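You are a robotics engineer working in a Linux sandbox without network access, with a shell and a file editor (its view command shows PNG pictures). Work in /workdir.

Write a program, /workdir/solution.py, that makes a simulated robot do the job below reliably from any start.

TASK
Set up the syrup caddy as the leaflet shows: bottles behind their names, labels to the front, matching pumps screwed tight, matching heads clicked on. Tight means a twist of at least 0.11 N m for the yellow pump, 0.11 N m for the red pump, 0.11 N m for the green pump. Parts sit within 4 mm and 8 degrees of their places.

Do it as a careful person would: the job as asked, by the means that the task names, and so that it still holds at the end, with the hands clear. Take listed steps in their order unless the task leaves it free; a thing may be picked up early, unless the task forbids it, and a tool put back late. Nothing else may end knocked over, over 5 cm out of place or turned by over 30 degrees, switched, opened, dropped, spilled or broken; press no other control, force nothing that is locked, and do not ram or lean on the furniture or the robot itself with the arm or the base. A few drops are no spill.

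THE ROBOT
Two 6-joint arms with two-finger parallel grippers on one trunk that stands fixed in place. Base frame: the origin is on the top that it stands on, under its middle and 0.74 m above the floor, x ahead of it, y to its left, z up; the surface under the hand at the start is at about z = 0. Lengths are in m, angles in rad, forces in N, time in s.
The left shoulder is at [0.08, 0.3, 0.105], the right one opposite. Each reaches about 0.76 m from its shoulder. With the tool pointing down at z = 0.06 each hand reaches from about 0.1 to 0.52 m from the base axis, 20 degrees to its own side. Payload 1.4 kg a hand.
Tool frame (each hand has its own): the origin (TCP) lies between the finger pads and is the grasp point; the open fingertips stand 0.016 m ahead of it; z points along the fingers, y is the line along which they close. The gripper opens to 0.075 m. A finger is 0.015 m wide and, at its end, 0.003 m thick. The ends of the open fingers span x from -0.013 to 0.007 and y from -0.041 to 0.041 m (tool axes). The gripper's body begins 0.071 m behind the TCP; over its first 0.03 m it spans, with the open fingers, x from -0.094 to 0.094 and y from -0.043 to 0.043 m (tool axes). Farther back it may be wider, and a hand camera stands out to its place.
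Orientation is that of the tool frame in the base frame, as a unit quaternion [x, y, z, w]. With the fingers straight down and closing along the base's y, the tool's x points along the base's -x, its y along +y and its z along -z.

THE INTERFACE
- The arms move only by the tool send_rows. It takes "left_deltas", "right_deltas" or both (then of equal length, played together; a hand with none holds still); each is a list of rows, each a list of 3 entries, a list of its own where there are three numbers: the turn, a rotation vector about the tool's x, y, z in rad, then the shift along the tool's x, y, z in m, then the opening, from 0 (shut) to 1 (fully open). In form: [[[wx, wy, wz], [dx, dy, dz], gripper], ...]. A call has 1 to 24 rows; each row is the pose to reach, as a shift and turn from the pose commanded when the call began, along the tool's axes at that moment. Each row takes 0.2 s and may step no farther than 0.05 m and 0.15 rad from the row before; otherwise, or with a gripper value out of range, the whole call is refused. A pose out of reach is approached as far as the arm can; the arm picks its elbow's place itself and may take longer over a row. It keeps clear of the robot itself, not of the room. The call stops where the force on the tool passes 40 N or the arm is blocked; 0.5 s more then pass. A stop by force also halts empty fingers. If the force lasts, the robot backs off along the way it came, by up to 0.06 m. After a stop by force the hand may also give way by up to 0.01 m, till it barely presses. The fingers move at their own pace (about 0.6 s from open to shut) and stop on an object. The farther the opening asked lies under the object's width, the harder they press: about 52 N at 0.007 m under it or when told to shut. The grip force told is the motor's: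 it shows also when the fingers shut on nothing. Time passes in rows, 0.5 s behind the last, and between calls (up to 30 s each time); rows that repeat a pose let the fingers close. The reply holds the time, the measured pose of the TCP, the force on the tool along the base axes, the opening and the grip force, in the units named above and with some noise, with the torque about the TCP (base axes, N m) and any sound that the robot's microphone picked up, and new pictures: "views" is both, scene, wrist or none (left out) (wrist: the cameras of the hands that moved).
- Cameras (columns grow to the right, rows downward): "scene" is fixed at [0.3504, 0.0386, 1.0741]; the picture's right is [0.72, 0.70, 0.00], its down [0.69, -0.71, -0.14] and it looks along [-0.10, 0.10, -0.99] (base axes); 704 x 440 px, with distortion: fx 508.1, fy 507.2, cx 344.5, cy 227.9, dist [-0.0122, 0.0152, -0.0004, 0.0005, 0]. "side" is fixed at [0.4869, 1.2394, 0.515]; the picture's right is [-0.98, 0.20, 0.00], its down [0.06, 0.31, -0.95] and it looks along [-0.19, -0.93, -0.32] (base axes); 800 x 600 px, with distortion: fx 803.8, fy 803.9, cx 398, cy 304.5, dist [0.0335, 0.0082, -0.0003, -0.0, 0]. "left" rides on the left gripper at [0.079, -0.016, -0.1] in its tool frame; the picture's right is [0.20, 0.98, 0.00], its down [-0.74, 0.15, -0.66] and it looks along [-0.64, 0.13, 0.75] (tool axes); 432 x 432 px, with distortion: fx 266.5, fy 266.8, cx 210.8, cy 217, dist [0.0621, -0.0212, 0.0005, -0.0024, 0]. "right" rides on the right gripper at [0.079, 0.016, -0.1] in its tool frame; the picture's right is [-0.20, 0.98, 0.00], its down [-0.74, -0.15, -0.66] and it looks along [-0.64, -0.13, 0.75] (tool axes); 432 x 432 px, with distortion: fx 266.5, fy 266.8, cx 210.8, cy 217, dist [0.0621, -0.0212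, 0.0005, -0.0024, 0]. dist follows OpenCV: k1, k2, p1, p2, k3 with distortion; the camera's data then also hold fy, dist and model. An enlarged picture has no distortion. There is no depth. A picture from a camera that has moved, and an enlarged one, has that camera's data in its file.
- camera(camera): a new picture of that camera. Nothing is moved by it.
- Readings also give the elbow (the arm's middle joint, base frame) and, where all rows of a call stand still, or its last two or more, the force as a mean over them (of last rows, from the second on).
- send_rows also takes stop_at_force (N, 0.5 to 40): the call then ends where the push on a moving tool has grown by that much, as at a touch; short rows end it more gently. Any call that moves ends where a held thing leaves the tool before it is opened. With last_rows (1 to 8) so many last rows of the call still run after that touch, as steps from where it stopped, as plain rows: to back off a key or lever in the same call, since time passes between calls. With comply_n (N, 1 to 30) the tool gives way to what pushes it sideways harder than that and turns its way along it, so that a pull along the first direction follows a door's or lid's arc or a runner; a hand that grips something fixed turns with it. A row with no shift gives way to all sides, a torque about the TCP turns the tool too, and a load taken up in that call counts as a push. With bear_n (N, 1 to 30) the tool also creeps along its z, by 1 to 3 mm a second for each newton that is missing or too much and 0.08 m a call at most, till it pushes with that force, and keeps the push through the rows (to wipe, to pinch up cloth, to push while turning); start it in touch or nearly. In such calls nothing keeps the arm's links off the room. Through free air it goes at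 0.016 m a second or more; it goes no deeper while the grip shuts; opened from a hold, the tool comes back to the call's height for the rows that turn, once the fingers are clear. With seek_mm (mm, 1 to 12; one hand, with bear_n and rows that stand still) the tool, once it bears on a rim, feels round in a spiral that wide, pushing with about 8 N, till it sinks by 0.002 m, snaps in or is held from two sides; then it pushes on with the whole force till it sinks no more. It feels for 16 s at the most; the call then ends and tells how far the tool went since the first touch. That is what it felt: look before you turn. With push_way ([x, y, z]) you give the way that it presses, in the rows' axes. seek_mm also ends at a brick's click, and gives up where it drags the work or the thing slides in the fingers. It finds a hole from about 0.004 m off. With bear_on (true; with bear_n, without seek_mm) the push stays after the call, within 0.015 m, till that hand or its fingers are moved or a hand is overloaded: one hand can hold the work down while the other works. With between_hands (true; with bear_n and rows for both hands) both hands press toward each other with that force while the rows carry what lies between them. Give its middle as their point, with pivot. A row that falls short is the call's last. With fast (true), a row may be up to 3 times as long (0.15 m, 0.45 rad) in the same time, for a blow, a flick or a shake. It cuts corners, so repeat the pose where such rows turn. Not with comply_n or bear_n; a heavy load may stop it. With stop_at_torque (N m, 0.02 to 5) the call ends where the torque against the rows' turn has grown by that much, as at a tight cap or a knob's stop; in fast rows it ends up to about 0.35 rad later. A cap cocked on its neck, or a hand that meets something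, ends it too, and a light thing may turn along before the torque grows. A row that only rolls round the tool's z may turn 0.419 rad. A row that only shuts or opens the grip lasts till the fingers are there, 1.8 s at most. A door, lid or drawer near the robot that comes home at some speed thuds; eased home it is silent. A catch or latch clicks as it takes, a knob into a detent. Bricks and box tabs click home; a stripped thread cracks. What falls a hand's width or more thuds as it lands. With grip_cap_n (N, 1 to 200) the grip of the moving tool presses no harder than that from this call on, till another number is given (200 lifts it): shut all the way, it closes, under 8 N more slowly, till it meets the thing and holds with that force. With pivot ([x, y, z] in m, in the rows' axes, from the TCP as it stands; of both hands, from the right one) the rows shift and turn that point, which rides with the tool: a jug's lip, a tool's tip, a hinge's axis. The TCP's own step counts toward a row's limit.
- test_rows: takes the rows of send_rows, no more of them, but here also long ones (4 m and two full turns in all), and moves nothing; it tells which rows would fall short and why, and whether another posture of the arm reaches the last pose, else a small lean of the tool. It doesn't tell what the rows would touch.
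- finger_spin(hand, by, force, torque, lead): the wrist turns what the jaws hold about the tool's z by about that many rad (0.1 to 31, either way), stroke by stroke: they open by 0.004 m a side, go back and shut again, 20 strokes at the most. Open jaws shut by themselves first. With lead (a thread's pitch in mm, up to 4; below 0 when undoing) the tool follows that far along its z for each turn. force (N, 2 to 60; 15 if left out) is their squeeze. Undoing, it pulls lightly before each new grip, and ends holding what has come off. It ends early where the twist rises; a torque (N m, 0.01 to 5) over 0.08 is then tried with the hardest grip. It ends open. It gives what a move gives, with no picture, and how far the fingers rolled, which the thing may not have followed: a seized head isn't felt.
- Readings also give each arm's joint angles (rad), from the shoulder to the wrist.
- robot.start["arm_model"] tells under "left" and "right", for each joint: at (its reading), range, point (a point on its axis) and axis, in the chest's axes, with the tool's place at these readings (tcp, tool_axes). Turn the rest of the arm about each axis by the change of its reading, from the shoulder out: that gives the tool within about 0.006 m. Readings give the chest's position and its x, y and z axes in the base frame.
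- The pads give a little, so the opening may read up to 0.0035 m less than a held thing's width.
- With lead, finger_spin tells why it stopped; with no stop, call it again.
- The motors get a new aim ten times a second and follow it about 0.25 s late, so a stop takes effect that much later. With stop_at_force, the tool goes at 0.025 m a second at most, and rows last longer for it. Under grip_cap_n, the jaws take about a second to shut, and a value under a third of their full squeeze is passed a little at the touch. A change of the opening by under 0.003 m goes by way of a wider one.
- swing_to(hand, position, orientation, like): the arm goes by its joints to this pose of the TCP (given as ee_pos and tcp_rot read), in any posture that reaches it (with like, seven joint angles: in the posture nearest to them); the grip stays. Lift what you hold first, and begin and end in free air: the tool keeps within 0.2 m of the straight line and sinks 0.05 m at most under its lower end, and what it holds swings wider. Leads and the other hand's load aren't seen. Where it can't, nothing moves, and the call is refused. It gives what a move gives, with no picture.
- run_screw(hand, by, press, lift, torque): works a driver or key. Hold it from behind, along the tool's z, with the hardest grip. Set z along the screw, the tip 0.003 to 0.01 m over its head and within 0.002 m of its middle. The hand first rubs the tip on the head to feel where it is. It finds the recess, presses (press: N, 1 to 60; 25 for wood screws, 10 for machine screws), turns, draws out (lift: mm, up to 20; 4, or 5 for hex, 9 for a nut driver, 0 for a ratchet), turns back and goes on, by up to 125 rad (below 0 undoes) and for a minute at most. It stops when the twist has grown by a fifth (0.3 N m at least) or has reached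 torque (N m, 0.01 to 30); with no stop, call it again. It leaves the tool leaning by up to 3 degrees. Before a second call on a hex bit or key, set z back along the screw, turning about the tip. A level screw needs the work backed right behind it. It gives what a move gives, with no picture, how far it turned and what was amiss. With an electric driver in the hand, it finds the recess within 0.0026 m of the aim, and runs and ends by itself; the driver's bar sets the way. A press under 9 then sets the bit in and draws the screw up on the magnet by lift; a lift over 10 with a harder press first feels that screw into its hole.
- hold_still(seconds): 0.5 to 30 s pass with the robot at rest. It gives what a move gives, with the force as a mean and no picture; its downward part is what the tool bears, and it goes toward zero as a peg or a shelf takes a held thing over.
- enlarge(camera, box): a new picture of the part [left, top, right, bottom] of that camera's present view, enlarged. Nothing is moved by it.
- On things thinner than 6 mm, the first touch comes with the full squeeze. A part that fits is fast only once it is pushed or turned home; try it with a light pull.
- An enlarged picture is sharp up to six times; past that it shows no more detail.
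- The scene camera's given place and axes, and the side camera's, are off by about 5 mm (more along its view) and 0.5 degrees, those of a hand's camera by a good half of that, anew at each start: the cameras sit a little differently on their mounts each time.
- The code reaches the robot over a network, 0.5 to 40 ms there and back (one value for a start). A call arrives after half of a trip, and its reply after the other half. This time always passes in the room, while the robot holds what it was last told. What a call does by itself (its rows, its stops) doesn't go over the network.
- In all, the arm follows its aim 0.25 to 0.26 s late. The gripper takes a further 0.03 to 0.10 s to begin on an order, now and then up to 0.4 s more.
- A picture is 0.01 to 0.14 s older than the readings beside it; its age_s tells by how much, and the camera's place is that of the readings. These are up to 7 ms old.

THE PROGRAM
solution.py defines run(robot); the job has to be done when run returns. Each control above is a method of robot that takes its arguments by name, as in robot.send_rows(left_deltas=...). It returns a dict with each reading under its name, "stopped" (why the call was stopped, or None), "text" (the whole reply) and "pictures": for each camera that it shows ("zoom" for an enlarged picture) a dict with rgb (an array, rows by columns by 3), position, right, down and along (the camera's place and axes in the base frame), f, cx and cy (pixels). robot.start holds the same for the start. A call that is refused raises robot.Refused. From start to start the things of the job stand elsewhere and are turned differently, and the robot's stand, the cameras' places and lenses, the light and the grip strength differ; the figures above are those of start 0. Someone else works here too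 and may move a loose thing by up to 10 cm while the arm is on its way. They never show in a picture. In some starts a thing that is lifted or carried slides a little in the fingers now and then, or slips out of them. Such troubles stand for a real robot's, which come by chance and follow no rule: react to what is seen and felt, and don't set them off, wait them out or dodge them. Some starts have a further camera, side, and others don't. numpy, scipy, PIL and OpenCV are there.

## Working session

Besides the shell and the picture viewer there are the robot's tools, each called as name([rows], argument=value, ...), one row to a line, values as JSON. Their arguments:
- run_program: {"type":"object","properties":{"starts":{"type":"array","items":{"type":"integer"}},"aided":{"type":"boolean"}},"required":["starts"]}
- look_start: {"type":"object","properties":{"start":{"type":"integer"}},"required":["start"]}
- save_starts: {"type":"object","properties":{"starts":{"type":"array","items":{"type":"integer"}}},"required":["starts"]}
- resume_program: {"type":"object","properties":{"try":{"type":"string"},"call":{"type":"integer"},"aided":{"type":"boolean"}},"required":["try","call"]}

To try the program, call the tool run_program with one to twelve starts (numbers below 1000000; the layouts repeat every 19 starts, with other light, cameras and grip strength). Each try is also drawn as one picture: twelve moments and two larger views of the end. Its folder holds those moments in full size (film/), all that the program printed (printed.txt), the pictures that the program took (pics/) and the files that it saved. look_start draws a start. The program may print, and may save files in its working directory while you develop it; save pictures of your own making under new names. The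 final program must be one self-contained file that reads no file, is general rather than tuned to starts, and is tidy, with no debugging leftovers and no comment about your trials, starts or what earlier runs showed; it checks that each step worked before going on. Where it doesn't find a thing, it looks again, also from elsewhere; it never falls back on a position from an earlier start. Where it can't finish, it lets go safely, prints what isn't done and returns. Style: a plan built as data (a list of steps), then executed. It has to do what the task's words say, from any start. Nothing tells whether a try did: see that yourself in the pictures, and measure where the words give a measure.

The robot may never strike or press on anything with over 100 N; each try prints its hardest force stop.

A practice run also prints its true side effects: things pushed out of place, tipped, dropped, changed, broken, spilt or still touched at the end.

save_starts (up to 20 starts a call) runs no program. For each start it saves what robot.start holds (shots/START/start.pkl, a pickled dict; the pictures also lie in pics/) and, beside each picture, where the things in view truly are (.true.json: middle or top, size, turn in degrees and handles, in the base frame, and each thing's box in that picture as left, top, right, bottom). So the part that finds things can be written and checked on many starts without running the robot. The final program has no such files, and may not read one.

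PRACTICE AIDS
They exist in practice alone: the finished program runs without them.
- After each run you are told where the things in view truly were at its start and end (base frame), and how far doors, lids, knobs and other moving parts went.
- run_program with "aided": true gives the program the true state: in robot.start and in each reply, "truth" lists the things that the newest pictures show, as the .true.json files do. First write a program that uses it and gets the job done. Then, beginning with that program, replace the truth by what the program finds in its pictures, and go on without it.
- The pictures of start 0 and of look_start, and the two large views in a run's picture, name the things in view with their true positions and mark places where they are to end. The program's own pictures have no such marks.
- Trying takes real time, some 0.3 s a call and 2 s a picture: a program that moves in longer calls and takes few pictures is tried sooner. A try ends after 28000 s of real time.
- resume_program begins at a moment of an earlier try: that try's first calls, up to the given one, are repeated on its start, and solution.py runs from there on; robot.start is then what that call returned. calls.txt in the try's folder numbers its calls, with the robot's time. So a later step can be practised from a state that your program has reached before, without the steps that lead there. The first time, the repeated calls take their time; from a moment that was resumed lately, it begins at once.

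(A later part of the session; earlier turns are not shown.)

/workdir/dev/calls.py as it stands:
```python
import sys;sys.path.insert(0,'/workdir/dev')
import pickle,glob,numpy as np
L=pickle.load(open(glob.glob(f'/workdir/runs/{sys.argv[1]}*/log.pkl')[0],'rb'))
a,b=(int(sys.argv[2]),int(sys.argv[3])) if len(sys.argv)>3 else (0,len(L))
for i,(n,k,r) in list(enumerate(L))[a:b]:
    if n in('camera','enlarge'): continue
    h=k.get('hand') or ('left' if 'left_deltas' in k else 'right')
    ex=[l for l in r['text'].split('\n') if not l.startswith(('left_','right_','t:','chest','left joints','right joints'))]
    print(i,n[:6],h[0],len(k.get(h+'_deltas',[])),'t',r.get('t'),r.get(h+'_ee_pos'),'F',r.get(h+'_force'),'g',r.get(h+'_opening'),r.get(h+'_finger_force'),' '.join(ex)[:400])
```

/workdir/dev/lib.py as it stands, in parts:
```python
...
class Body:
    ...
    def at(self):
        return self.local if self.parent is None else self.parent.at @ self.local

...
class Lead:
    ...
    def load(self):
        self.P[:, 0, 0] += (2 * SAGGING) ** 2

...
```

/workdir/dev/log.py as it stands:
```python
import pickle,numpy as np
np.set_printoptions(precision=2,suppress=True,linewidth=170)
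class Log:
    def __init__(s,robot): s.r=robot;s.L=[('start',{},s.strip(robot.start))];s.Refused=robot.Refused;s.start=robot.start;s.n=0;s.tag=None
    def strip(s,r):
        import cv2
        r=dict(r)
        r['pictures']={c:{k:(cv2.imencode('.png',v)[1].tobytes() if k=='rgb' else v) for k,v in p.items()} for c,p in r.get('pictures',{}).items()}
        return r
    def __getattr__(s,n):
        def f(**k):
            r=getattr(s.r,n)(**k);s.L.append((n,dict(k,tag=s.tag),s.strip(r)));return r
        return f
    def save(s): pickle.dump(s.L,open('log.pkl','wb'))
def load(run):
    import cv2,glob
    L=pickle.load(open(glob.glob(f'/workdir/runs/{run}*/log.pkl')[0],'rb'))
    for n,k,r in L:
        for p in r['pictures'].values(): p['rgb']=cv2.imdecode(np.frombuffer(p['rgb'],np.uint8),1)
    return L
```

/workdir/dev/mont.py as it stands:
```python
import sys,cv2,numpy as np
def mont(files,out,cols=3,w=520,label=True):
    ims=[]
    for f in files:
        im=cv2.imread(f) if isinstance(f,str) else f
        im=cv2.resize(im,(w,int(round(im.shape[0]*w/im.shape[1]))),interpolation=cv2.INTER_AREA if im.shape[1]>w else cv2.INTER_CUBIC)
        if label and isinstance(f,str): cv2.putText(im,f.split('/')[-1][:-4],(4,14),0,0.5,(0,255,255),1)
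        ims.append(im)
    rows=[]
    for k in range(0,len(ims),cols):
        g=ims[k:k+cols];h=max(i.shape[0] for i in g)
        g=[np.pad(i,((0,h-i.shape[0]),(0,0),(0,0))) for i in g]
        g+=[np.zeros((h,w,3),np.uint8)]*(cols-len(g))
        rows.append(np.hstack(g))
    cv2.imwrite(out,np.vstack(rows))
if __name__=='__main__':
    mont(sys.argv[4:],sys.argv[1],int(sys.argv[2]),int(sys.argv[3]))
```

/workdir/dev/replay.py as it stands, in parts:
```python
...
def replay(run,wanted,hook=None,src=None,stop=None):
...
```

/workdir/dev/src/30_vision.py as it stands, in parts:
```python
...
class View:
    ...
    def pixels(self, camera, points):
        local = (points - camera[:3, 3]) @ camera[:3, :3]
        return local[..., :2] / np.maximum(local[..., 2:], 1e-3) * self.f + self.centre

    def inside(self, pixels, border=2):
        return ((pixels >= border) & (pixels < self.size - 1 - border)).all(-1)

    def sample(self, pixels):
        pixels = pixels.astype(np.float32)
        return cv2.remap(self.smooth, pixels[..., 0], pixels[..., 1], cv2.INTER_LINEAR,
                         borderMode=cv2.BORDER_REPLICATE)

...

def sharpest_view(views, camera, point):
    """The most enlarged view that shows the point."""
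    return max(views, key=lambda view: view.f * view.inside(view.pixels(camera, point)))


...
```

run_program(starts=[2,4,5,7], aided=true)

```text
start 2: the program ran to its end; ended at 203 s after 145 calls; force stops 0; side effects: pump vanilla is still touched; pump vanilla does not stay where it was left; picture: runs/017_start2/film.png
truly, at the start (base frame, m): small vanilla bottle middle [0.379, 0.367, 0.062], turned -47.0 degrees; small cherry bottle middle [0.438, 0.103, 0.062], turned 100.0 degrees; small mint bottle middle [0.541, 0.237, 0.062], turned 51.0 degrees; yellow pump middle [0.294, -0.071, 0.089], turned -164.0 degrees; yellow pump head middle [0.121, 0.098, 0.011], turned -131.0 degrees; red pump middle [0.413, -0.036, 0.089], turned -164.0 degrees; red pump head middle [0.158, 0.008, 0.011], turned 80.0 degrees; green pump middle [0.354, -0.054, 0.089], turned -164.0 degrees; green pump head middle [0.108, -0.056, 0.011], turned -107.0 degrees; syrup caddy middle [0.315, 0.145, 0.018], turned -135.0 degrees; pump stand middle [0.354, -0.054, 0.056], turned -164.0 degrees; syrup leaflet middle [0.566, -0.127, 0.133], turned -136.0 degrees
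truly, at the end (base frame, m): small vanilla bottle middle [0.378, 0.208, 0.071], turned -135.0 degrees; small cherry bottle middle [0.315, 0.146, 0.071], turned -135.0 degrees; small mint bottle middle [0.252, 0.081, 0.071], turned -135.0 degrees; yellow pump middle [0.38, 0.209, 0.11], turned -117.0 degrees; yellow pump head middle [0.121, 0.098, 0.011], turned -131.0 degrees; red pump middle [0.413, -0.036, 0.089], turned -164.0 degrees; red pump head middle [0.158, 0.008, 0.011], turned 80.0 degrees; green pump middle [0.354, -0.054, 0.089], turned -164.0 degrees; green pump head middle [0.108, -0.056, 0.011], turned -107.0 degrees; syrup caddy middle [0.315, 0.145, 0.018], turned -135.0 degrees; pump stand middle [0.354, -0.054, 0.056], turned -164.0 degrees; syrup leaflet middle [0.566, -0.127, 0.133], turned -136.0 degrees
TROUBLE insert_pump yellow pump the yellow pump does not come down on the neck call 146
   held at [380. 210. 133.] gap 0.0336
Traceback (most recent call last):
  File "solution.py", line 1608, in run
    try: f(W,t);done.add((f,t.colour))
         ~^^^^^
  File "solution.py", line 1444, in insert_pump
    raise Trouble(f'the {pump.name} does not come down on the neck')
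<run_path>.Trouble: the yellow pump does not come down on the neck

done 3

start 4: the program ran to its end; ended at 868 s after 549 calls; force stops 0; side effects: none; picture: runs/017_start4/film.png
truly, at the start (base frame, m): small vanilla bottle middle [0.4, 0.428, 0.062], turned -152.0 degrees; small cherry bottle middle [0.438, 0.173, 0.062], turned 5.0 degrees; small mint bottle middle [0.506, 0.288, 0.062], turned -85.0 degrees; yellow pump middle [0.263, -0.029, 0.089], turned -157.0 degrees; yellow pump head middle [0.105, 0.152, 0.011], turned -131.0 degrees; red pump middle [0.377, 0.018, 0.089], turned -157.0 degrees; red pump head middle [0.07, 0.105, 0.011], turned -86.0 degrees; green pump middle [0.32, -0.006, 0.089], turned -157.0 degrees; green pump head middle [0.099, -0.052, 0.011], turned -101.0 degrees; syrup caddy middle [0.315, 0.216, 0.018], turned -135.0 degrees; pump stand middle [0.32, -0.006, 0.056], turned -157.0 degrees; syrup leaflet middle [0.616, -0.031, 0.133], turned -138.0 degrees
truly, at the end (base frame, m): small vanilla bottle middle [0.378, 0.279, 0.071], turned -137.0 degrees; small cherry bottle middle [0.315, 0.216, 0.071], turned -137.0 degrees; small mint bottle middle [0.251, 0.152, 0.071], turned -138.0 degrees; yellow pump middle [0.378, 0.279, 0.096], turned -106.0 degrees; yellow pump head middle [0.37, 0.288, 0.165], turned -135.0 degrees; red pump middle [0.315, 0.216, 0.096], turned -139.0 degrees; red pump head middle [0.306, 0.224, 0.165], turned -135.0 degrees; green pump middle [0.251, 0.152, 0.096], turned -138.0 degrees; green pump head middle [0.243, 0.161, 0.165], turned -135.0 degrees
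done 12

start 5: the program ran to its end; ended at 1088 s after 705 calls; force stops 0; side effects: none; picture: runs/017_start5/film.png
truly, at the start (base frame, m): small vanilla bottle middle [0.331, 0.384, 0.062], turned -79.0 degrees; small cherry bottle middle [0.463, 0.158, 0.062], turned -158.0 degrees; small mint bottle middle [0.553, 0.309, 0.062], turned 52.0 degrees; yellow pump middle [0.278, 0.009, 0.089], turned -143.0 degrees; yellow pump head middle [0.136, 0.21, 0.011], turned -179.0 degrees; red pump middle [0.378, 0.083, 0.089], turned -143.0 degrees; red pump head middle [0.158, 0.046, 0.011], turned -152.0 degrees; green pump middle [0.328, 0.046, 0.089], turned -143.0 degrees; green pump head middle [0.13, 0.002, 0.011], turned -125.0 degrees; syrup caddy middle [0.315, 0.216, 0.018], turned -135.0 degrees; pump stand middle [0.328, 0.046, 0.056], turned -143.0 degrees; syrup leaflet middle [0.539, -0.088, 0.133], turned -136.0 degrees
truly, at the end (base frame, m): small vanilla bottle middle [0.379, 0.279, 0.071], turned -137.0 degrees; small cherry bottle middle [0.314, 0.216, 0.071], turned -136.0 degrees; small mint bottle middle [0.251, 0.152, 0.071], turned -137.0 degrees; yellow pump middle [0.379, 0.279, 0.096], turned -94.0 degrees; yellow pump head middle [0.37, 0.288, 0.165], turned -135.0 degrees; red pump middle [0.314, 0.216, 0.096], turned -120.0 degrees; red pump head middle [0.306, 0.224, 0.165], turned -135.0 degrees; green pump middle [0.251, 0.152, 0.096], turned -152.0 degrees; green pump head middle [0.243, 0.16, 0.165], turned -135.0 degrees
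done 12

start 7: the program ran to its end; ended at 164 s after 118 calls; force stops 0; side effects: pump vanilla is still touched; picture: runs/017_start7/film.png
truly, at the start (base frame, m): small vanilla bottle middle [0.467, 0.38, 0.062], turned 96.0 degrees; small cherry bottle middle [0.4, 0.028, 0.062], turned -152.0 degrees; small mint bottle middle [0.487, 0.075, 0.062], turned -134.0 degrees; yellow pump middle [0.22, -0.125, 0.089], turned -128.0 degrees; yellow pump head middle [0.201, -0.001, 0.011], turned -49.0 degrees; red pump middle [0.296, -0.027, 0.089], turned -128.0 degrees; red pump head middle [0.146, 0.082, 0.011], turned -140.0 degrees; green pump middle [0.258, -0.076, 0.089], turned -128.0 degrees; green pump head middle [0.092, -0.1, 0.011], turned -159.0 degrees; syrup caddy middle [0.315, 0.145, 0.018], turned -135.0 degrees; pump stand middle [0.258, -0.076, 0.056], turned -128.0 degrees; syrup leaflet middle [0.534, -0.106, 0.133], turned -138.0 degrees
truly, at the end (base frame, m): small vanilla bottle middle [0.378, 0.209, 0.071], turned -135.0 degrees; small cherry bottle middle [0.315, 0.144, 0.071], turned -134.0 degrees; small mint bottle middle [0.251, 0.08, 0.071], turned -135.0 degrees; yellow pump middle [0.38, 0.209, 0.11], turned -74.0 degrees; yellow pump head middle [0.201, -0.001, 0.011], turned -49.0 degrees; red pump middle [0.296, -0.027, 0.089], turned -128.0 degrees; red pump head middle [0.146, 0.082, 0.011], turned -140.0 degrees; green pump middle [0.258, -0.076, 0.089], turned -128.0 degrees; green pump head middle [0.092, -0.1, 0.011], turned -159.0 degrees; syrup caddy middle [0.315, 0.145, 0.018], turned -135.0 degrees; pump stand middle [0.258, -0.076, 0.056], turned -128.0 degrees; syrup leaflet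 middle [0.534, -0.106, 0.133], turned -138.0 degrees
TROUBLE insert_pump yellow pump the yellow pump does not come down on the neck call 119
   held at [380. 209. 133.] gap 0.0338
Traceback (most recent call last):
  File "solution.py", line 1608, in run
    try: f(W,t);done.add((f,t.colour))
         ~^^^^^
  File "solution.py", line 1444, in insert_pump
    raise Trouble(f'the {pump.name} does not come down on the neck')
<run_path>.Trouble: the yellow pump does not come down on the neck

done 3
```

```bash
cd /workdir; tail -12 runs/017_start2/say.txt; echo; tail -9 runs/017_start7/say.txt; echo; sed -n '/insert_pump yellow/,/insert_pump red/p;/click_head yellow/,/click_head red/p' runs/017_start4/say.txt | cut -c1-200; python3 dev/calls.py 017_start2 138 147;  python3 dev/calls.py 017_start7 112 120; cat runs/017_start4/printed.txt
```

```text
 #98 [-0 0 0] f96 | gb[0.68 0.76 0.64 0.67] d[0.6 0.5 -1.2 -0.4 -0.5 0.2] e[-1.6 1.2 1.2 0.9]
 #102 [1.4 0.6 -0.2] rb47 yp80 yh100 gp87 s85 f85 | gb[0.58 0.61 0.53 0.57] d[0.2 -0 0 -0 0.1 -0 ] e[3.3 0.5 1.7 0.5] c[0.89 0.88 0.88 0.88] d[0 0 0 -0 0.1 -0 ] e[0.2 1 -0.3 0.1]
 #107 [-0.8 -0.7 0.3] rb13 yp92 yh100 gp33 s93 f84 | gb[0.59 0.52 0.61] d[0 -0.1 0 0 0 -0 ] e[1.1 0.8 1.3 0.6] c[0.97 0.97 0.97 0.97] d[-0 -0.1 -0 0 -0 -0 ] e[0.2 0.9 -0.3 0.1]
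 #117 [0.8 -0.2 -0.1] yp88 yh98 rh99 gp87 gh98 c99 s83 f95 | gb[0.72 0.73 0.73 0.73] d[0.8 0.8 0.5 -0.1 0 -1.4] e[-0.4 -0.3 0.4 -1.3]
insert_pump yellow pump call 118
 #121 [-0 1.2 -2.6] rp88 gp84 s77 f91 | yp[0.82 0.85 0.83 0.85] d[0.1 0.7 0.1 -0.2 -0 -0 ] e[0.6 -0.1 0.5 -0 ]
 #124 [-0.5 0.2 -0.4] rp84 gp83 s62 f89 | yp[0.82 0.83 0.83 0.83] d[0 -0.1 -0.1 0 -0 -0 ] e[0.7 -0.2 0.4 -0 ]
 #129 [0.2 -0.2 -1 ] rp89 gp92 s87 f98 | yp[0.88 0.88 0.88 0.85] d[0.1 -0.2 0.3 0.3 -0.1 -0.2] e[0.9 0.3 -0.6 103.7]
 #132 [0.2 0.1 0.1] s50 f97 | yp[0.85 0.92 0.90 0.93] d[-0.1 0.1 -0.1 -0.2 -0 0.7] e[0.5 1.6 0.3 103.7] yb[0.51 0.66 0.50 0.50] d[-0.6 -0.4 -0 0.1 -0.1 -0 ] e[-0.1 2.4 0.4 1 ]
 #137 [-0.5 0.5 -0.9] s50 f99 | yp[0.88 0.89 0.87 0.89] d[-0 0 -0 0.2 -0 0.4] e[1.3 1.7 -0.7 103.3] yb[0.73 0.74 0.73 0.39] d[-0 -0.8 -0.1 0 0 -0.5] e[-0.7 3 0.2 0.5]
 #140 [-0.1 0.1 -0.3] yb87 rb77 c92 s55 f99 | yp[0.85 0.86 0.86 0.86] d[0 -0 -0.1 0 -0 0.1] e[1.4 2.1 0.1 103.4]
TROUBLE the yellow pump does not come down on the neck
 #96 [-0.1 1.1 0.2] yb50 rb73 yp83 yh82 rp100 gp92 c91 s84 f89 | gb[0.75 0.80 0.75 0.80] d[0.4 1.5 0.7 -0.3 0.1 -0.1] e[0.5 0.6 0.4 -0.1]
insert_pump yellow pump call 97
 #99 [0.1 1.5 -1.4] gp93 s67 f98 | yp[0.85 0.87 0.87 0.87] d[-0.2 -0.1 -0.2 0 -0.3 -0 ] e[-0.2 -0.6 -0.1 -0 ]
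 #102 [0.7 0.4 -1 ] gp94 s57 f98 | yp[0.89 0.90 0.90 0.90] d[-0 0.2 0.2 -0.1 0 -0 ] e[-0.2 -0.4 0.1 -0 ]
 #108 [0.3 -0.2 -0.1] gp76 s94 f98 | yp[0.88 0.88 0.88 0.88] d[0.4 0 0.1 0 -0.1 0 ] e[-0.4 0.8 -0.6 59.9]
 #110 [-0.6 -0.9 -0.4] f96 | yp[0.94 0.94 0.93 0.92] d[-0 -0.1 0.1 0 -0 0 ] e[1 0.5 0 60.3] yb[0.73 0.74 0.71 0.71] d[-0.1 -0 -0 -0 -0 -0 ] e[-1.3 0.7 0.6 0.7]
 #112 [-0.1 -0.1 -0.1] f98 | yp[0.94 0.94 0.92 0.87] d[-0 -0 0.1 0 0 0 ] e[1 0.1 -0 60.3] yb[0.76 0.78 0.80] d[-0 0 -0 -0 -0 -0] e[-1.2 0.7 0.6 0.7]
 #115 [-0.6 -0.4 -0.2] yb88 rb90 c91 f98 | yp[0.87 0.89 0.89 0.89] d[0 0 -0.1 0 0 0 ] e[-0.1 0.3 -0.2 60.2]
TROUBLE the yellow pump does not come down on the neck
insert_pump yellow pump call 111
 #113 [-0.5 0.7 -0.9] rp96 gp89 s84 f94 | yp[0.93 0.92 0.92 0.92] d[-0 -0.4 0.2 0.2 0.1 -0 ] e[-0.6 -0.9 0.2 0 ]
 #116 [-0.1 0.2 -0.7] rp96 gp91 s86 f95 | yp[0.91 0.91 0.91 0.91] d[-0 0.1 0 0 -0 -0 ] e[-0.6 -0.8 0.2 0 ]
 #122 [-0.7 -0 -0.3] rp91 gp93 s59 f98 | yp[0.92 0.92 0.92 0.92] d[0.1 -0 -0.2 -0 -0.3 0.1] e[-0.9 -0.3 0.4 104.7]
 #125 [-0.4 -0.1 -0.3] f97 | yp[0.92 0.92 0.91 0.91] d[-0 -0 0 0 -0.1 0 ] e[0.7 0.9 -0.2 105.2] yb[0.72 0.73 0.73 0.73] d[-0 0 -0 -0 0 -0] e[-0.2 2.2 0.5 0.3]
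 #131 [-0.1 0.6 -0 ] f97 | yp[0.92 0.91 0.89 0.92] d[-0 0 0 0 -0 0] e[-0.1 0.7 -0 105.1] yb[0.78 0.78 0.78 0.78] d[0 0 -0 -0 0 -0] e[-0.1 2.1 0.5 0.3]
 #135 [-0.1 1 -0 ] yb88 c95 f97 | yp[0.88 0.87 0.87 0.87] d[0 0 -0 0 0 0] e[0.6 0.7 0.5 105.5]
 #144 [-0.1 0.4 -0.3] yb79 c96 f99 | yp[0.90 0.90 0.90 0.90] d[0.3 0 -0.3 -0.2 -0.1 -0 ] e[0.7 1 0.2 -30.8]
screw_pump yellow pump call 145
 #147 [-0.4 -0.1 -0 ] yb90 rb88 c69 f99 | yp[0.80 0.87 0.87 0.87] d[0.2 -0.3 -1 0.9 -0.3 0 ] e[0.4 1.3 -0.8 -30.5]
 #150 [0.3 0.8 0.2] yb91 rb86 c79 f97 | yp[0.92 0.92 0.92] d[-0.1 0.2 0.2 0.2 0.1 0 ] e[0.7 0.9 -0.7 -30.4]
 stroke -59.0 114.9 None [-0.2 0.5 -2.4]
 #160 [-0.2 0.4 -0.3] yb72 rb86 c75 f97 | yp[0.91 0.92 0.92 0.92] d[-0.5 -0.3 0.4 -0 0 -0 ] e[-0.1 0.5 0.2 27.5]
 stroke -60.0 114.8 None [-0.7 -0.5 -1.7]
 #168 [-0.2 0.5 -0.3] yb83 rb87 c74 f97 | yp[0.92 0.92 0.92 0.92] d[-0.1 0 -0.4 -0.1 0 -0 ] e[0.2 0.7 -0.7 87.5]
 stroke -59.0 113.8 None [0.2 0.2 -1.1]
 #178 [-0.2 0.5 -0.3] yb65 rb88 c72 f97 | yp[0.91 0.92 0.92 0.92] d[-0.1 -0.1 0.1 -0 -0 0 ] e[0.4 0.8 -0.1 146.4]
 stroke -58.0 113.4 None [-0.7 -0.3 0.2]
 #184 [-0.3 0.1 -0.4] yb53 rb89 c74 f97 | yp[0.91 0.91 0.91 0.91] d[-0.1 -0.1 0 -0 0 0 ] e[0.5 1 -0.6 -155.6]
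 stroke -58.0 113.0 None [-1.3 -0.2 -0.2]
 #190 [0 -0 -0.5] yb73 rb90 c71 f97 | yp[0.92 0.92 0.92 0.92] d[0 -0.1 -0.1 0 -0.1 0 ] e[0.6 1.1 -0.1 -97.6]
 stroke -60.0 112.4 None [-0.3 0.3 -0.2]
 #200 [-0 0 -0.3] yb81 rb88 c77 f97 | yp[0.93 0.92 0.93 0.93] d[0.2 0.1 -0.2 0 -0 0 ] e[0.6 0.9 -0.8 -38.7]
 stroke -58.0 111.8 None [-0.8 -0.6 0 ]
 #206 [-0.1 0.1 -0.3] yb82 rb86 c79 f97 | yp[0.93 0.93 0.93 0.93] d[0.1 0 0 0 0.1 0 ] e[0.6 0.8 -0.2 20.3]
 stroke -59.0 111.3 None [-0.3 -0.5 -0.3]
 #214 [-0 0.2 -0.2] yb64 rb85 c81 f97 | yp[0.93 0.93 0.93 0.93] d[-0 0 -0 -0 -0.1 0 ] e[0.7 0.8 -0.7 79.3]
 tighten [-0.2 0.1 -0.2 0.1 0 -1.2] 0.04
 tighten [0.1 -0 0 -0.2 -0.1 -1.3] 0.04
 tighten [-0 0 -0.1 -0.1 -0 -1.4] 0.03
 tighten [0 -0.1 0.1 -0.2 -0 -1.1] 0.04
 stroke -54.0 110.8 None [-0.5 0 -0.2]
 #225 [0 0.3 -0.4] yb81 rb89 c80 f97 | yp[0.93 0.93 0.90 0.93] d[0.3 0.3 -0.2 0.2 0 0 ] e[0.8 1.4 -0.4 138.2]
 tighten [-0.1 -0 0 -0.2 -0 -1.4] 0.04
 tighten [-0 0.1 -0.1 -0 -0 -1.2] 0.05
 tighten [0 -0.2 0.2 -0.4 0 -1.2] 0.06
 tighten [0 0 -0 -0.2 0 -1.4] 0.02
 stroke -54.0 110.2 None [0.2 0.1 -0.3]
 #237 [-0 0.2 -0.2] yb73 rb89 c79 f97 | yp[0.92 0.91 0.92 0.91] d[0.1 0.1 -0.2 0 0.1 0 ] e[0.7 1.3 -0.7 -162.8]
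 tighten [-0.2 0.1 -0.1 0 0 -1.1] 0.05
 tighten [0 -0.1 0.1 -0.2 0 -1.1] 0.06
 tighten [0 -0 -0.1 -0.1 0 -1 ] 0.06
 tighten [-0 -0 0 -0.2 -0 -1.2] 0.05
 stroke -54.0 109.8 None [-0.6 -0.7 -0.1]
 #248 [0.3 -0.1 -0.4] yb80 rb86 c81 f97 | yp[0.92 0.93 0.93 0.93] d[-0.1 0.1 -0.6 -0.1 -0.2 0 ] e[0.9 1.3 -0.1 -103.8]
 tighten [-0.2 -0.2 0.3 -0.2 -0 -0.6] 0.04
 tighten [-0.1 -0.3 0.3 -0.4 0 -0.7] 0.02
 tighten [-0 -0.2 0.2 -0.3 0 -0.7] 0.06
 tighten [-0.1 -0.2 0.2 -0.2 0.1 -0.5] 0.03
 stroke -56.0 109.4 None [-0.5 -0.5 -0.2]
 #259 [0.2 0.4 -0.3] yb80 rb84 c87 f97 | yp[0.93 0.93 0.93 0.93] d[0.2 0.1 -1.1 0 0.2 -0 ] e[0.8 1.1 -0.6 -45.9]
 tighten [-0.2 -0.5 0.6 -0.5 0.1 -0.7] 0.12
 tighten [-0 -0.5 0.5 -0.6 0 -0.9] 0.14
 tighten [-0 -0.4 0.4 -0.3 -0 -0.8] 0.16
 tighten [-0 -0.2 0.3 -0.2 -0 -0.5] 0.19
 stroke -55.0 108.9 None [-0.4 -0.1 -0.9]
 #271 [0.1 0.2 -0.1] yb77 rb88 c87 f97 | yp[0.93 0.93 0.92] d[-0 0 -1.2 0 -0 0 ] e[0.9 1.2 -0.7 -27.9]
 tighten [-0.1 -0.1 0.1 -0.1 0 -0.4] 0.19
 tighten [-0.1 -0.3 0.3 -0.3 0 -0 ] 0.23
insert_pump red pump call 278
click_head yellow head call 460
 #462 [0.2 0.2 -0.5] rb33 rh97 gh98 c49 s100 f80 | yh[0.91 0.90] d[-0.1 -0.4 0.2 -0 -0.1 0.1] e[0.3 -0.2 0.1 0.2]
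 #465 [0.2 0.2 -0.2] rh98 gh100 c38 s100 f91 | yh[0.87 0.85 0.85 0.85] d[-0.1 0 0.1 -0 -0 0 ] e[0.2 -0.2 0.2 0.2]
 #470 [0.1 0.2 -0.2] rh98 gh100 c40 s100 f80 | yh[0.97 0.98 0.98 0.98] d[-0.1 -0 -0.4 -0.2 -0.1 -0.3] e[-0.3 -0.2 0.9 -0.6]
 #473 [-0.2 -1 -0.1] yb84 rb64 rp100 c93 s94 f79 | yh[0.96 0.95 0.95] d[0.2 0.1 -0.2 -0 0.1 0 ] e[0.6 0.7 0.8 -0.3] yp[0.89 0.91 0.91 0.91] d[0 -0.1 -0 -0 0.1 -0 ] e[0.4 0.4 -0.4 -29.1]
 #479 [0.3 0 0.2] yb83 rb79 rp98 c91 s95 f82 | yh[0.96 0.97 0.97] d[0.1 -0 -0.1 0 0.1 -0 ] e[0.1 0.1 0.3 -0 ] yp[0.91 0.92 0.92 0.92] d[0.1 0.1 -0 -0 0 0 ] e[0.4 0.3 -0.4 -29.1]
 press -0.0010784179943749694 heard: snap
 #490 [0.2 -0.4 0.1] yb84 rb80 gb65 yp91 rp99 c96 s96 f92 | yh[0.92 0.92 0.92 0.77] d[0.1 0 0.5 -0.7 -0.1 -0.1] e[-0.1 -0.1 0.6 -0 ]
click_head red head call 491
138 send_r l 14 t 194.1 [0.3778, 0.212, 0.1827] F [1.9, -0.2, 1.4] g 0.0336 50.1 
141 send_r l 5 t 196.0 [0.3774, 0.211, 0.1799] F [0.8, -0.2, 0.8] g 0.0336 49.9 
142 send_r l 5 t 197.5 [0.3763, 0.2122, 0.1785] F [0.4, 0.1, -0.6] g 0.0336 50.0 
143 send_r l 5 t 199.0 [0.375, 0.2119, 0.1733] F [-0.7, 0.2, 0.8] g 0.0336 50.0 
144 send_r l 5 t 200.6 [0.3758, 0.2132, 0.1742] F [0.6, -0.1, -0.5] g 0.0336 49.6 
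145 send_r l 10 t 203.1 [0.377, 0.2115, 0.1481] F [0.8, -0.1, 5.3] g 0.0336 49.9 
113 send_r l 14 t 157.8 [0.3747, 0.2109, 0.1893] F [2.3, -1.0, 0.6] g 0.0338 50.3 
116 send_r l 5 t 159.7 [0.3754, 0.2104, 0.185] F [1.1, -0.8, 0.9] g 0.0338 49.5 
117 send_r l 5 t 161.2 [0.3748, 0.2105, 0.1843] F [1.7, -1.3, 0.5] g 0.0338 49.8 
118 send_r l 10 t 163.8 [0.3765, 0.2095, 0.1557] F [0.4, 1.4, 4.9] g 0.0338 49.8 
done 12
```

```bash
cd /workdir/dev; python3 replay.py 017_start2 136 140 143 144 | tail -3
```

```text
x.Trouble: the yellow pump does not come down on the neck

done 3
```

```bash
cd /workdir; for r in runs/017_*; do stat -c '%y %n' $r/solution.py $r/say.txt $r/film.png; done; grep -v '^ #' runs/017_start5/say.txt | grep -v tighten | tr '\n' ';' | cut -c1-2500; echo;  grep -c . runs/017_start5/say.txt; grep -h feel runs/017*/say.txt; du -sh runs
```

```text
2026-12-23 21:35:07.986408727 +0000 runs/017_start2/solution.py
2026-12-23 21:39:59.183724424 +0000 runs/017_start2/say.txt
1970-01-01 00:00:00.000000000 +0000 runs/017_start2/film.png
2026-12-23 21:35:06.438368230 +0000 runs/017_start4/solution.py
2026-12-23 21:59:26.475904822 +0000 runs/017_start4/say.txt
1970-01-01 00:00:00.000000000 +0000 runs/017_start4/film.png
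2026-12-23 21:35:06.897937095 +0000 runs/017_start5/solution.py
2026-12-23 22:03:32.791681901 +0000 runs/017_start5/say.txt
1970-01-01 00:00:00.000000000 +0000 runs/017_start5/film.png
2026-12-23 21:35:08.157099221 +0000 runs/017_start7/solution.py
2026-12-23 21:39:08.620590809 +0000 runs/017_start7/say.txt
1970-01-01 00:00:00.000000000 +0000 runs/017_start7/film.png
stand_bottle yellow bottle call 6;stand_bottle red bottle call 47;stand_bottle green bottle call 80;insert_pump yellow pump call 132;screw_pump yellow pump call 161; stroke -37.0 115.5 None [-0.3 -0.9 -0.2]; stroke -37.0 115.1 None [-0.4 0.2 1.5]; stroke -37.0 114.6 None [0.1 -0.1 -0.6]; stroke -37.0 114.0 None [0.1 0.7 -0.9]; stroke -37.0 113.9 None [-0.9 0 0.1]; stroke -37.0 113.4 None [-1 -0.7 -0.2]; stroke -37.0 113.0 None [-0.9 0.8 -1.6]; stroke -37.0 112.7 None [-0.6 0.3 -0.1]; stroke -37.0 112.3 None [-0.4 0.2 0.4]; stroke -36.0 112.0 None [-0.4 0.7 -0.4]; stroke -37.0 111.5 None [-0.5 0.4 -0.2]; stroke -37.0 111.2 None [-1.1 0.5 -0.8]; stroke -32.0 110.7 None [-1.1 0.2 -0.5]; stroke -33.0 110.5 None [-0.7 0.3 -0.5]; stroke -34.0 110.2 None [-0.7 0.2 -0.1]; stroke -33.0 109.9 None [-1 -0.3 -0.1]; stroke -33.0 109.7 None [-1.3 0 0.1]; stroke -33.0 109.2 None [-0.8 -0.1 0.6]; stroke -31.0 109.0 None [-1.1 -0.5 -0.6]; stroke -31.0 108.7 None [0 0.6 0.2];insert_pump red pump call 375;screw_pump red pump call 403; stroke -210.0 115.3 None [0.9 0.3 -3 ]; stroke -210.0 113.4 None [0.2 0.1 -2.4]; stroke -210.0 111.6 None [-0.5 0 -2.1]; stroke -90.0 109.9 stopped in row 16 (left hand): the torque grew by the amount asked; the commanded pose is now the measured one [-0.8 0 -0.7];insert_pump green pump call 464;screw_pump green pump call 495; stroke -209.0 115.8 None [0.4 0.7 -3.2]; stroke -208.0 114.1 None [0.3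 0.7 -2.5]; stroke -209.0 112.2 None [0.4 0.4 -2 ]; stroke -98.0 110.4 stopped in row 19 (left hand): the torque grew by the amount asked; the commanded pose is now the measured one [-0.6 0.2 -1 ]; stroke -3.0 109.5 stopped in row 3 (left hand): the torque grew by the amount asked; the commanded pose is now the measured one [1.4 -1.2 -0.1]; stroke -2.0 109.8 stopped in row 3 (left hand): the torque grew by the amount asked; the commanded pose is now the measured one [0 0 -1]; stroke -3.0 109.8 stopped in row 3 (left hand): the torque grew by the amount asked; the commanded pose is now the measured one [-0.3 -0.6 0 ];click_head yellow head call 588; press -0.000811037043846885 heard: snap;click_head red head call 642; press -0.0012461269762689964 heard: snap;click_head green head call 673; press -8.724989746328182e-05 heard: snap;

213
692M	runs
```

View /workdir/runs/017_start5/film.png

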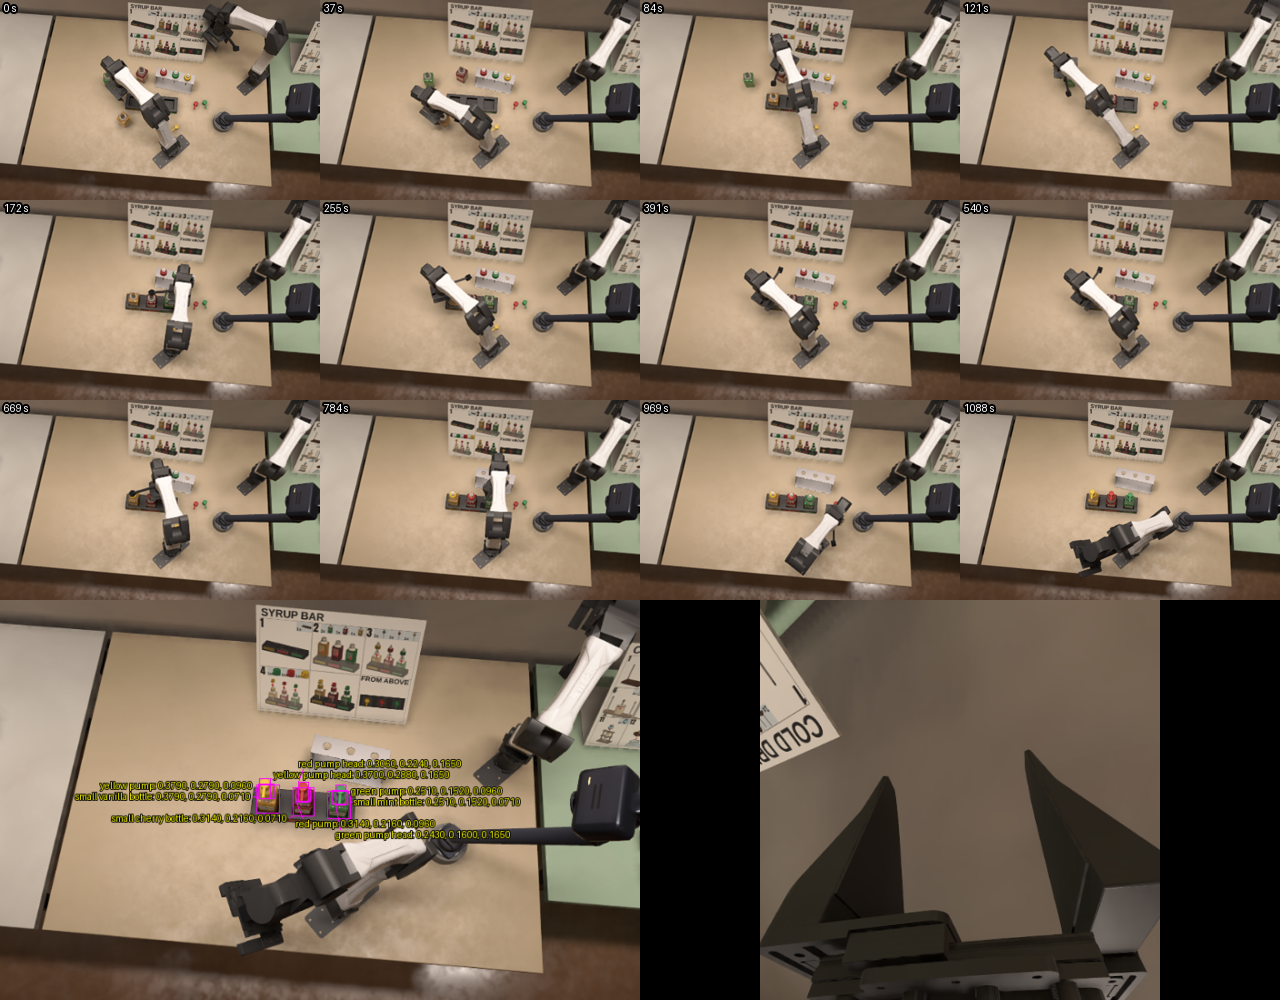

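```bash
cd /workdir; sed -n '/screw_pump green/,/click_head yellow/p' runs/017_start5/say.txt | cut -c1-75,100-190 | sed 's/stopped in row.*asked//' | tail -32; python3 - <<'EOF'
import sys;sys.path.insert(0,'dev')
import pickle,numpy as np
L=pickle.load(open('runs/017_start5/log.pkl','rb'))
for i in range(528,562):
    n,k,r=L[i]
    if n=='send_rows':
        row=k['left_deltas'][-1]
        print(i,len(k['left_deltas']),np.round(np.array(row[0])*57.3,1),'q6 %.1f'%(r['left_joint angles'][6]*57.3),'T',r['left_wrist_torque'],'F',r['left_force'],r['left_opening'],r['left_finger_force'],(r['stopped'] or '')[:10])
    elif n=='camera': print([(t['name'][:9],t['yaw'],t['centre'][2]) for t in r['truth'] if t['name'] in('green pump','small mint bottle')])
print(r['text'])
EOF
```

```text
 stroke -208.0 114.1 None [0.3 0.7 -2.5]
 #520 [0 -0.6 0.8] rb33 gb25 yh92 rp100 c79 s67 f59 | gp[0.93 0.93 0.93 0.90 -0 ] e[0.3 0.4 0.1 72.1]
 stroke -209.0 112.2 None [0.4 0.4 -2 ]
 #529 [-0.1 -0.6 0.4] rb54 gb22 yh92 rp100 c65 s91 f60 | gp[0.92 0.91 0.91 0 -0 ] e[0.2 0.2 0.3 -78.9]
 tighten [-0.1 -0.2 0.2 -0.3 -0.1 -1.3] 0.06
 tighten [-0 0 -0 -0.1 -0 -1.1] 0.05
 tighten [-0 -0 -0 -0.1 0 -0.8] 0.05
 tighten [-0 0 -0 -0.1 -0 -0.8] 0.07
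 stroke -98.0 110.4 stopped in row 19 (left hand): the torque grew by the aed pose is now the measured one [-0.6 0.2 -1 ]
 #541 [0.5 -0.3 0.2] rb54 gb48 yh92 c59 s94 f65 | gp[0.93 0.93 0.93 0.93] d e[0.4 0.1 -0.6 14.1]
 tighten [-0.1 0.2 -0.2 -0 0 -0.7] 0.12
 tighten [-0.1 -0.1 0.1 -0.1 0.1 -0.3] 0.16
 tighten [0 0.1 -0.1 0 0 -0.4] 0.12
 tighten [0 -0 0 -0.1 0 -0.4] 0.14
 stroke -3.0 109.5 stopped in row 3 (left hand): the torque grew by the amo pose is now the measured one [1.4 -1.2 -0.1]
 #553 [-0.6 -0.3 0.5] rb38 gb32 yh89 c72 s94 f68 | gp[0.92 0.92 0.92 0.92] 0 ] e[-0.5 0.5 -0.4 15.2]
 tighten [-0.3 0 -0 0 0.1 -0.5] 0.1
 tighten [0 -0.1 0.1 -0.1 0 -0.7] 0.12
 tighten [-0 0 -0 0 0.1 -0.6] 0.16
 tighten [0 0.1 -0.1 -0 0 -0.4] 0.17
 stroke -2.0 109.8 stopped in row 3 (left hand): the torque grew by the amo pose is now the measured one [0 0 -1]
 #568 [0.3 0.3 0 ] rb33 gb37 yh92 rp100 c53 s94 f67 | gp[0.91 0.91 0.91 0.9-0 ] e[0.4 0.4 -0.4 14.2]
 tighten [0 0.1 -0.1 -0 0 -1.3] 0.11
 tighten [-0 0 0 -0 -0 -1.1] 0.1
 tighten [0 -0.1 0.1 -0.1 -0 -0.6] 0.18
 tighten [-0 0 -0 -0 0 -0.3] 0.19
 stroke -3.0 109.8 stopped in row 3 (left hand): the torque grew by the amo pose is now the measured one [-0.3 -0.6 0 ]
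 #580 [0.5 -0 0.3] rb54 gb32 yh94 c49 s96 f58 | gp[0.92 0.93 0.92 0.93] d[00.4 0.1 -0.4 15.2]
 tighten [-0 -0.4 0.3 -0.3 -0 -0.8] 0.11
 tighten [-0.1 -0.4 0.4 -0.3 0.1 -0.8] 0.13
 tighten [-0 -0.3 0.2 -0.1 0.1 -0.2] 0.25
click_head yellow head call 588
[('small min', -138.0, 0.071), ('green pum', -56.0, 0.096)]
530 5 [-0.   0.5 -0.3] q6 92.7 T [0.01, -0.01, 0.0] F [0.4, -0.9, 0.0] 0.0522 0.1 
531 1 [ 0. -0.  0.] q6 93.2 T [-0.01, 0.03, -0.03] F [2.3, -0.7, 0.5] 0.0339 53.2 
532 7 [ 0.1 -0.1  2.1] q6 92.0 T [0.05, 0.06, 0.06] F [0.7, 0.4, 0.6] 0.0339 52.4 
533 7 [0.3 0.1 1.3] q6 90.9 T [0.07, 0.03, 0.05] F [0.5, 0.3, 1.0] 0.0339 52.9 
534 7 [0.1 0.  1.1] q6 90.2 T [0.05, 0.02, 0.05] F [1.6, 0.4, 0.4] 0.0339 53.0 
535 7 [ 0.1 -0.   0.9] q6 89.3 T [0.03, 0.05, 0.07] F [1.5, 0.7, 0.7] 0.0339 53.2 
536 1 [ 0. -0. -0.] q6 88.9 T [0.03, 0.05, 0.04] F [1.5, 0.3, 1.5] 0.0342 22.7 
537 24 [ -0.8  -0.3 140.9] q6 0.3 T [-0.02, -0.02, -0.07] F [0.3, 1.2, 0.2] 0.0339 18.8 stopped in
538 1 [-0.  0.  0.] q6 0.3 T [0.0, 0.0, -0.03] F [0.1, -0.4, 0.4] 0.0519 0.1 
539 22 [ 1.000e-01  1.100e+00 -1.026e+02] q6 93.3 T [0.0, -0.01, -0.02] F [0.8, -0.6, 0.8] 0.0519 0.1 
[('small min', -135.0, 0.071), ('green pum', -149.0, 0.096)]
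542 5 [-0.9 -0.1  1. ] q6 92.9 T [0.02, -0.04, 0.03] F [0.2, 0.0, 0.8] 0.0519 0.1 
543 1 [ 0. -0.  0.] q6 92.9 T [0.0, -0.01, -0.03] F [-0.6, 0.0, 0.4] 0.0333 52.9 
544 7 [ 0. -0.  2.] q6 92.2 T [0.05, 0.08, 0.12] F [1.3, -0.8, 2.7] 0.0333 52.2 
545 7 [ 0.  -0.   0.8] q6 91.9 T [0.03, 0.02, 0.16] F [1.1, -0.4, 1.2] 0.0333 53.4 
546 7 [ 0.1 -0.1  0.3] q6 91.5 T [0.02, 0.05, 0.12] F [1.1, 0.1, 1.1] 0.0333 52.8 
547 7 [0.  0.  0.4] q6 91.1 T [0.0, 0.04, 0.14] F [1.3, 0.7, 1.5] 0.0333 52.8 
548 1 [ 0. -0. -0.] q6 91.1 T [0.02, 0.06, 0.11] F [1.4, -0.6, 0.9] 0.0336 22.7 
549 24 [-1.000e-01 -1.400e+00  1.416e+02] q6 88.1 T [-0.04, -0.06, -0.06] F [0.8, -0.5, 0.2] 0.0336 19.6 stopped in
550 1 [-0. -0.  0.] q6 88.1 T [0.03, 0.0, 0.03] F [0.5, -1.5, 0.9] 0.0516 0.1 
551 6 [-0.  -0.2 -4.5] q6 92.0 T [0.0, 0.01, -0.01] F [0.5, -0.8, 0.1] 0.0516 0.1 
[('small min', -135.0, 0.071), ('green pum', -150.0, 0.096)]
554 5 [ 0.3 -0.3 -0.5] q6 93.2 T [-0.03, 0.04, -0.04] F [-1.4, 1.7, -0.4] 0.0516 0.1 
555 5 [0.4 0.4 0.7] q6 93.0 T [-0.01, 0.05, -0.01] F [-0.5, 0.2, -0.1] 0.0516 0.0 
556 5 [-0.7  0.1 -0. ] q6 93.1 T [0.01, -0.02, 0.02] F [-0.4, 0.8, -1.1] 0.0516 0.2 
557 5 [-1.1  0.1  0. ] q6 93.1 T [-0.03, 0.02, 0.03] F [0.7, -0.1, 0.6] 0.0516 0.1 
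558 1 [-0.  0.  0.] q6 92.9 T [-0.03, -0.08, 0.03] F [-0.1, 0.3, 2.4] 0.0333 52.5 
559 7 [-0.2  0.   2. ] q6 92.5 T [-0.06, -0.06, 0.1] F [0.2, 1.8, 1.7] 0.0333 52.9 
560 7 [ 0.  -0.1  0.7] q6 91.8 T [-0.09, -0.05, 0.12] F [0.7, 0.7, 1.3] 0.0333 52.9 
561 7 [0.1 0.  0.7] q6 91.2 T [-0.04, -0.08, 0.16] F [0.5, 2.2, 2.7] 0.0333 52.6 
t: 895.4
left_ee_pos: [0.2511, 0.1565, 0.135]
left_tcp_rot: [-0.529, 0.848, 0.029, -0.005]
left_force: [0.5, 2.2, 2.7]
left_mean force: [0.45, 1.29, 2.45]
left_wrist_torque: [-0.04, -0.08, 0.16]
left_opening: 0.0333
left_finger_force: 52.6
left_joint angles: [0.475, -0.093, 0.0, 1.871, 1.417, 1.593, 1.592]
left_elbow: [0.0561, 0.3021, 0.368]
right_ee_pos: [0.1388, -0.5005, 0.3298]
right_tcp_rot: [0.515, 0.752, -0.229, 0.341]
right_force: [0.1, -0.2, 0.5]
right_mean force: [0.11, -0.12, 0.24]
right_wrist_torque: [-0.01, 0.0, 0.0]
right_opening: 0.0751
right_finger_force: 0.1
right_joint angles: [-1.201, -0.501, 0.0, 1.487, 1.309, 1.566, 0.003]
right_elbow: [0.021, -0.2008, 0.3369]
left joints allow a turn about the tool's z of: [3.84, -0.349]
chest position: [-0.0001, 0.0001, 0.105]
chest axes: [[1.0, 0.0, 0.0], [0.0, 1.0, 0.0], [0.0, 0.0, 1.0]]
```

```bash
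cd /workdir/dev; cat > faces.py <<'EOF'
from replay import *
import sys
out=[]
def hook(G,W,R,fits,eye,views):
    place,hidden,unit,upright=G['place'],G['hidden'],G['unit'],G['upright']
    arm=[a for a in W.arms if a.camera is eye][0];cam=eye.at
    for n,t in W.things.items():
        if t.kind!='bottle' or not any(f.support.get(n,0)>.45 for f in fits): continue
        for k in range(4):
            T=t.at@upright((0,0,0),k*np.pi/2);z,x=np.mgrid[90:0:-1,-25:25];P=place(T,np.c_[x.ravel()+.5,np.full(x.size,-25),z.ravel()-.5]/1000)
            fac=unit(cam[:3,3]-P.mean(0))@-T[:3,1]
            if fac<.15: continue
            v=G['sharpest_view'](views,cam,P.mean(0));u=v.pixels(cam,P)
            vis=v.inside(u)&~hidden(cam[:3,3],P,[o for o in W.things.values() if o is not t]+[arm.fingers]+W.fixtures)
            if vis.mean()<.4: continue
            out.append(dict(run=run,i=R.i,col=t.colour,k=k,fac=fac,scale=v.f/np.linalg.norm(P.mean(0)-cam[:3,3])/1000,im=v.sample(u.reshape(90,50,2)),vis=vis.reshape(90,50)))
for run in sys.argv[1:]:
    replay(run,range(135),hook,stop=135)
pickle.dump(out,open('/tmp/faces_%s.pkl'%sys.argv[1],'wb'))
EOF
(python3 faces.py 017_start2 017_start4 >/dev/null & python3 faces.py 017_start5 017_start7 > /dev/null; wait)
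cat > t.py <<'EOF'
import pickle,glob,numpy as np,cv2
F=sum([pickle.load(open(f,'rb')) for f in glob.glob('/tmp/faces_*.pkl')],[])
print(len(F),sum(f['k']==0 for f in F))
rows=[]
for lab in(1,0):
  for col in('yellow','red','green'):
    S=sorted([f for f in F if f['col']==col and (f['k']==0)==lab],key=lambda f:f['fac']);S=[S[int(i)] for i in np.linspace(0,len(S)-1,20)]
    ims=[]
    for f in S:
        im=cv2.resize((255*(f['im'][...,::-1]/255)**.7*(.5+.5*f['vis'][...,None])).astype(np.uint8),None,fx=1.5,fy=1.5);cv2.putText(im,'%.2f'%f['fac'],(2,130),0,.4,(255,255,255));ims.append(im)
    rows.append(np.hstack(ims))
cv2.imwrite('m.png',np.vstack(rows))
EOF
python3 t.py
```

```text
186 86
```

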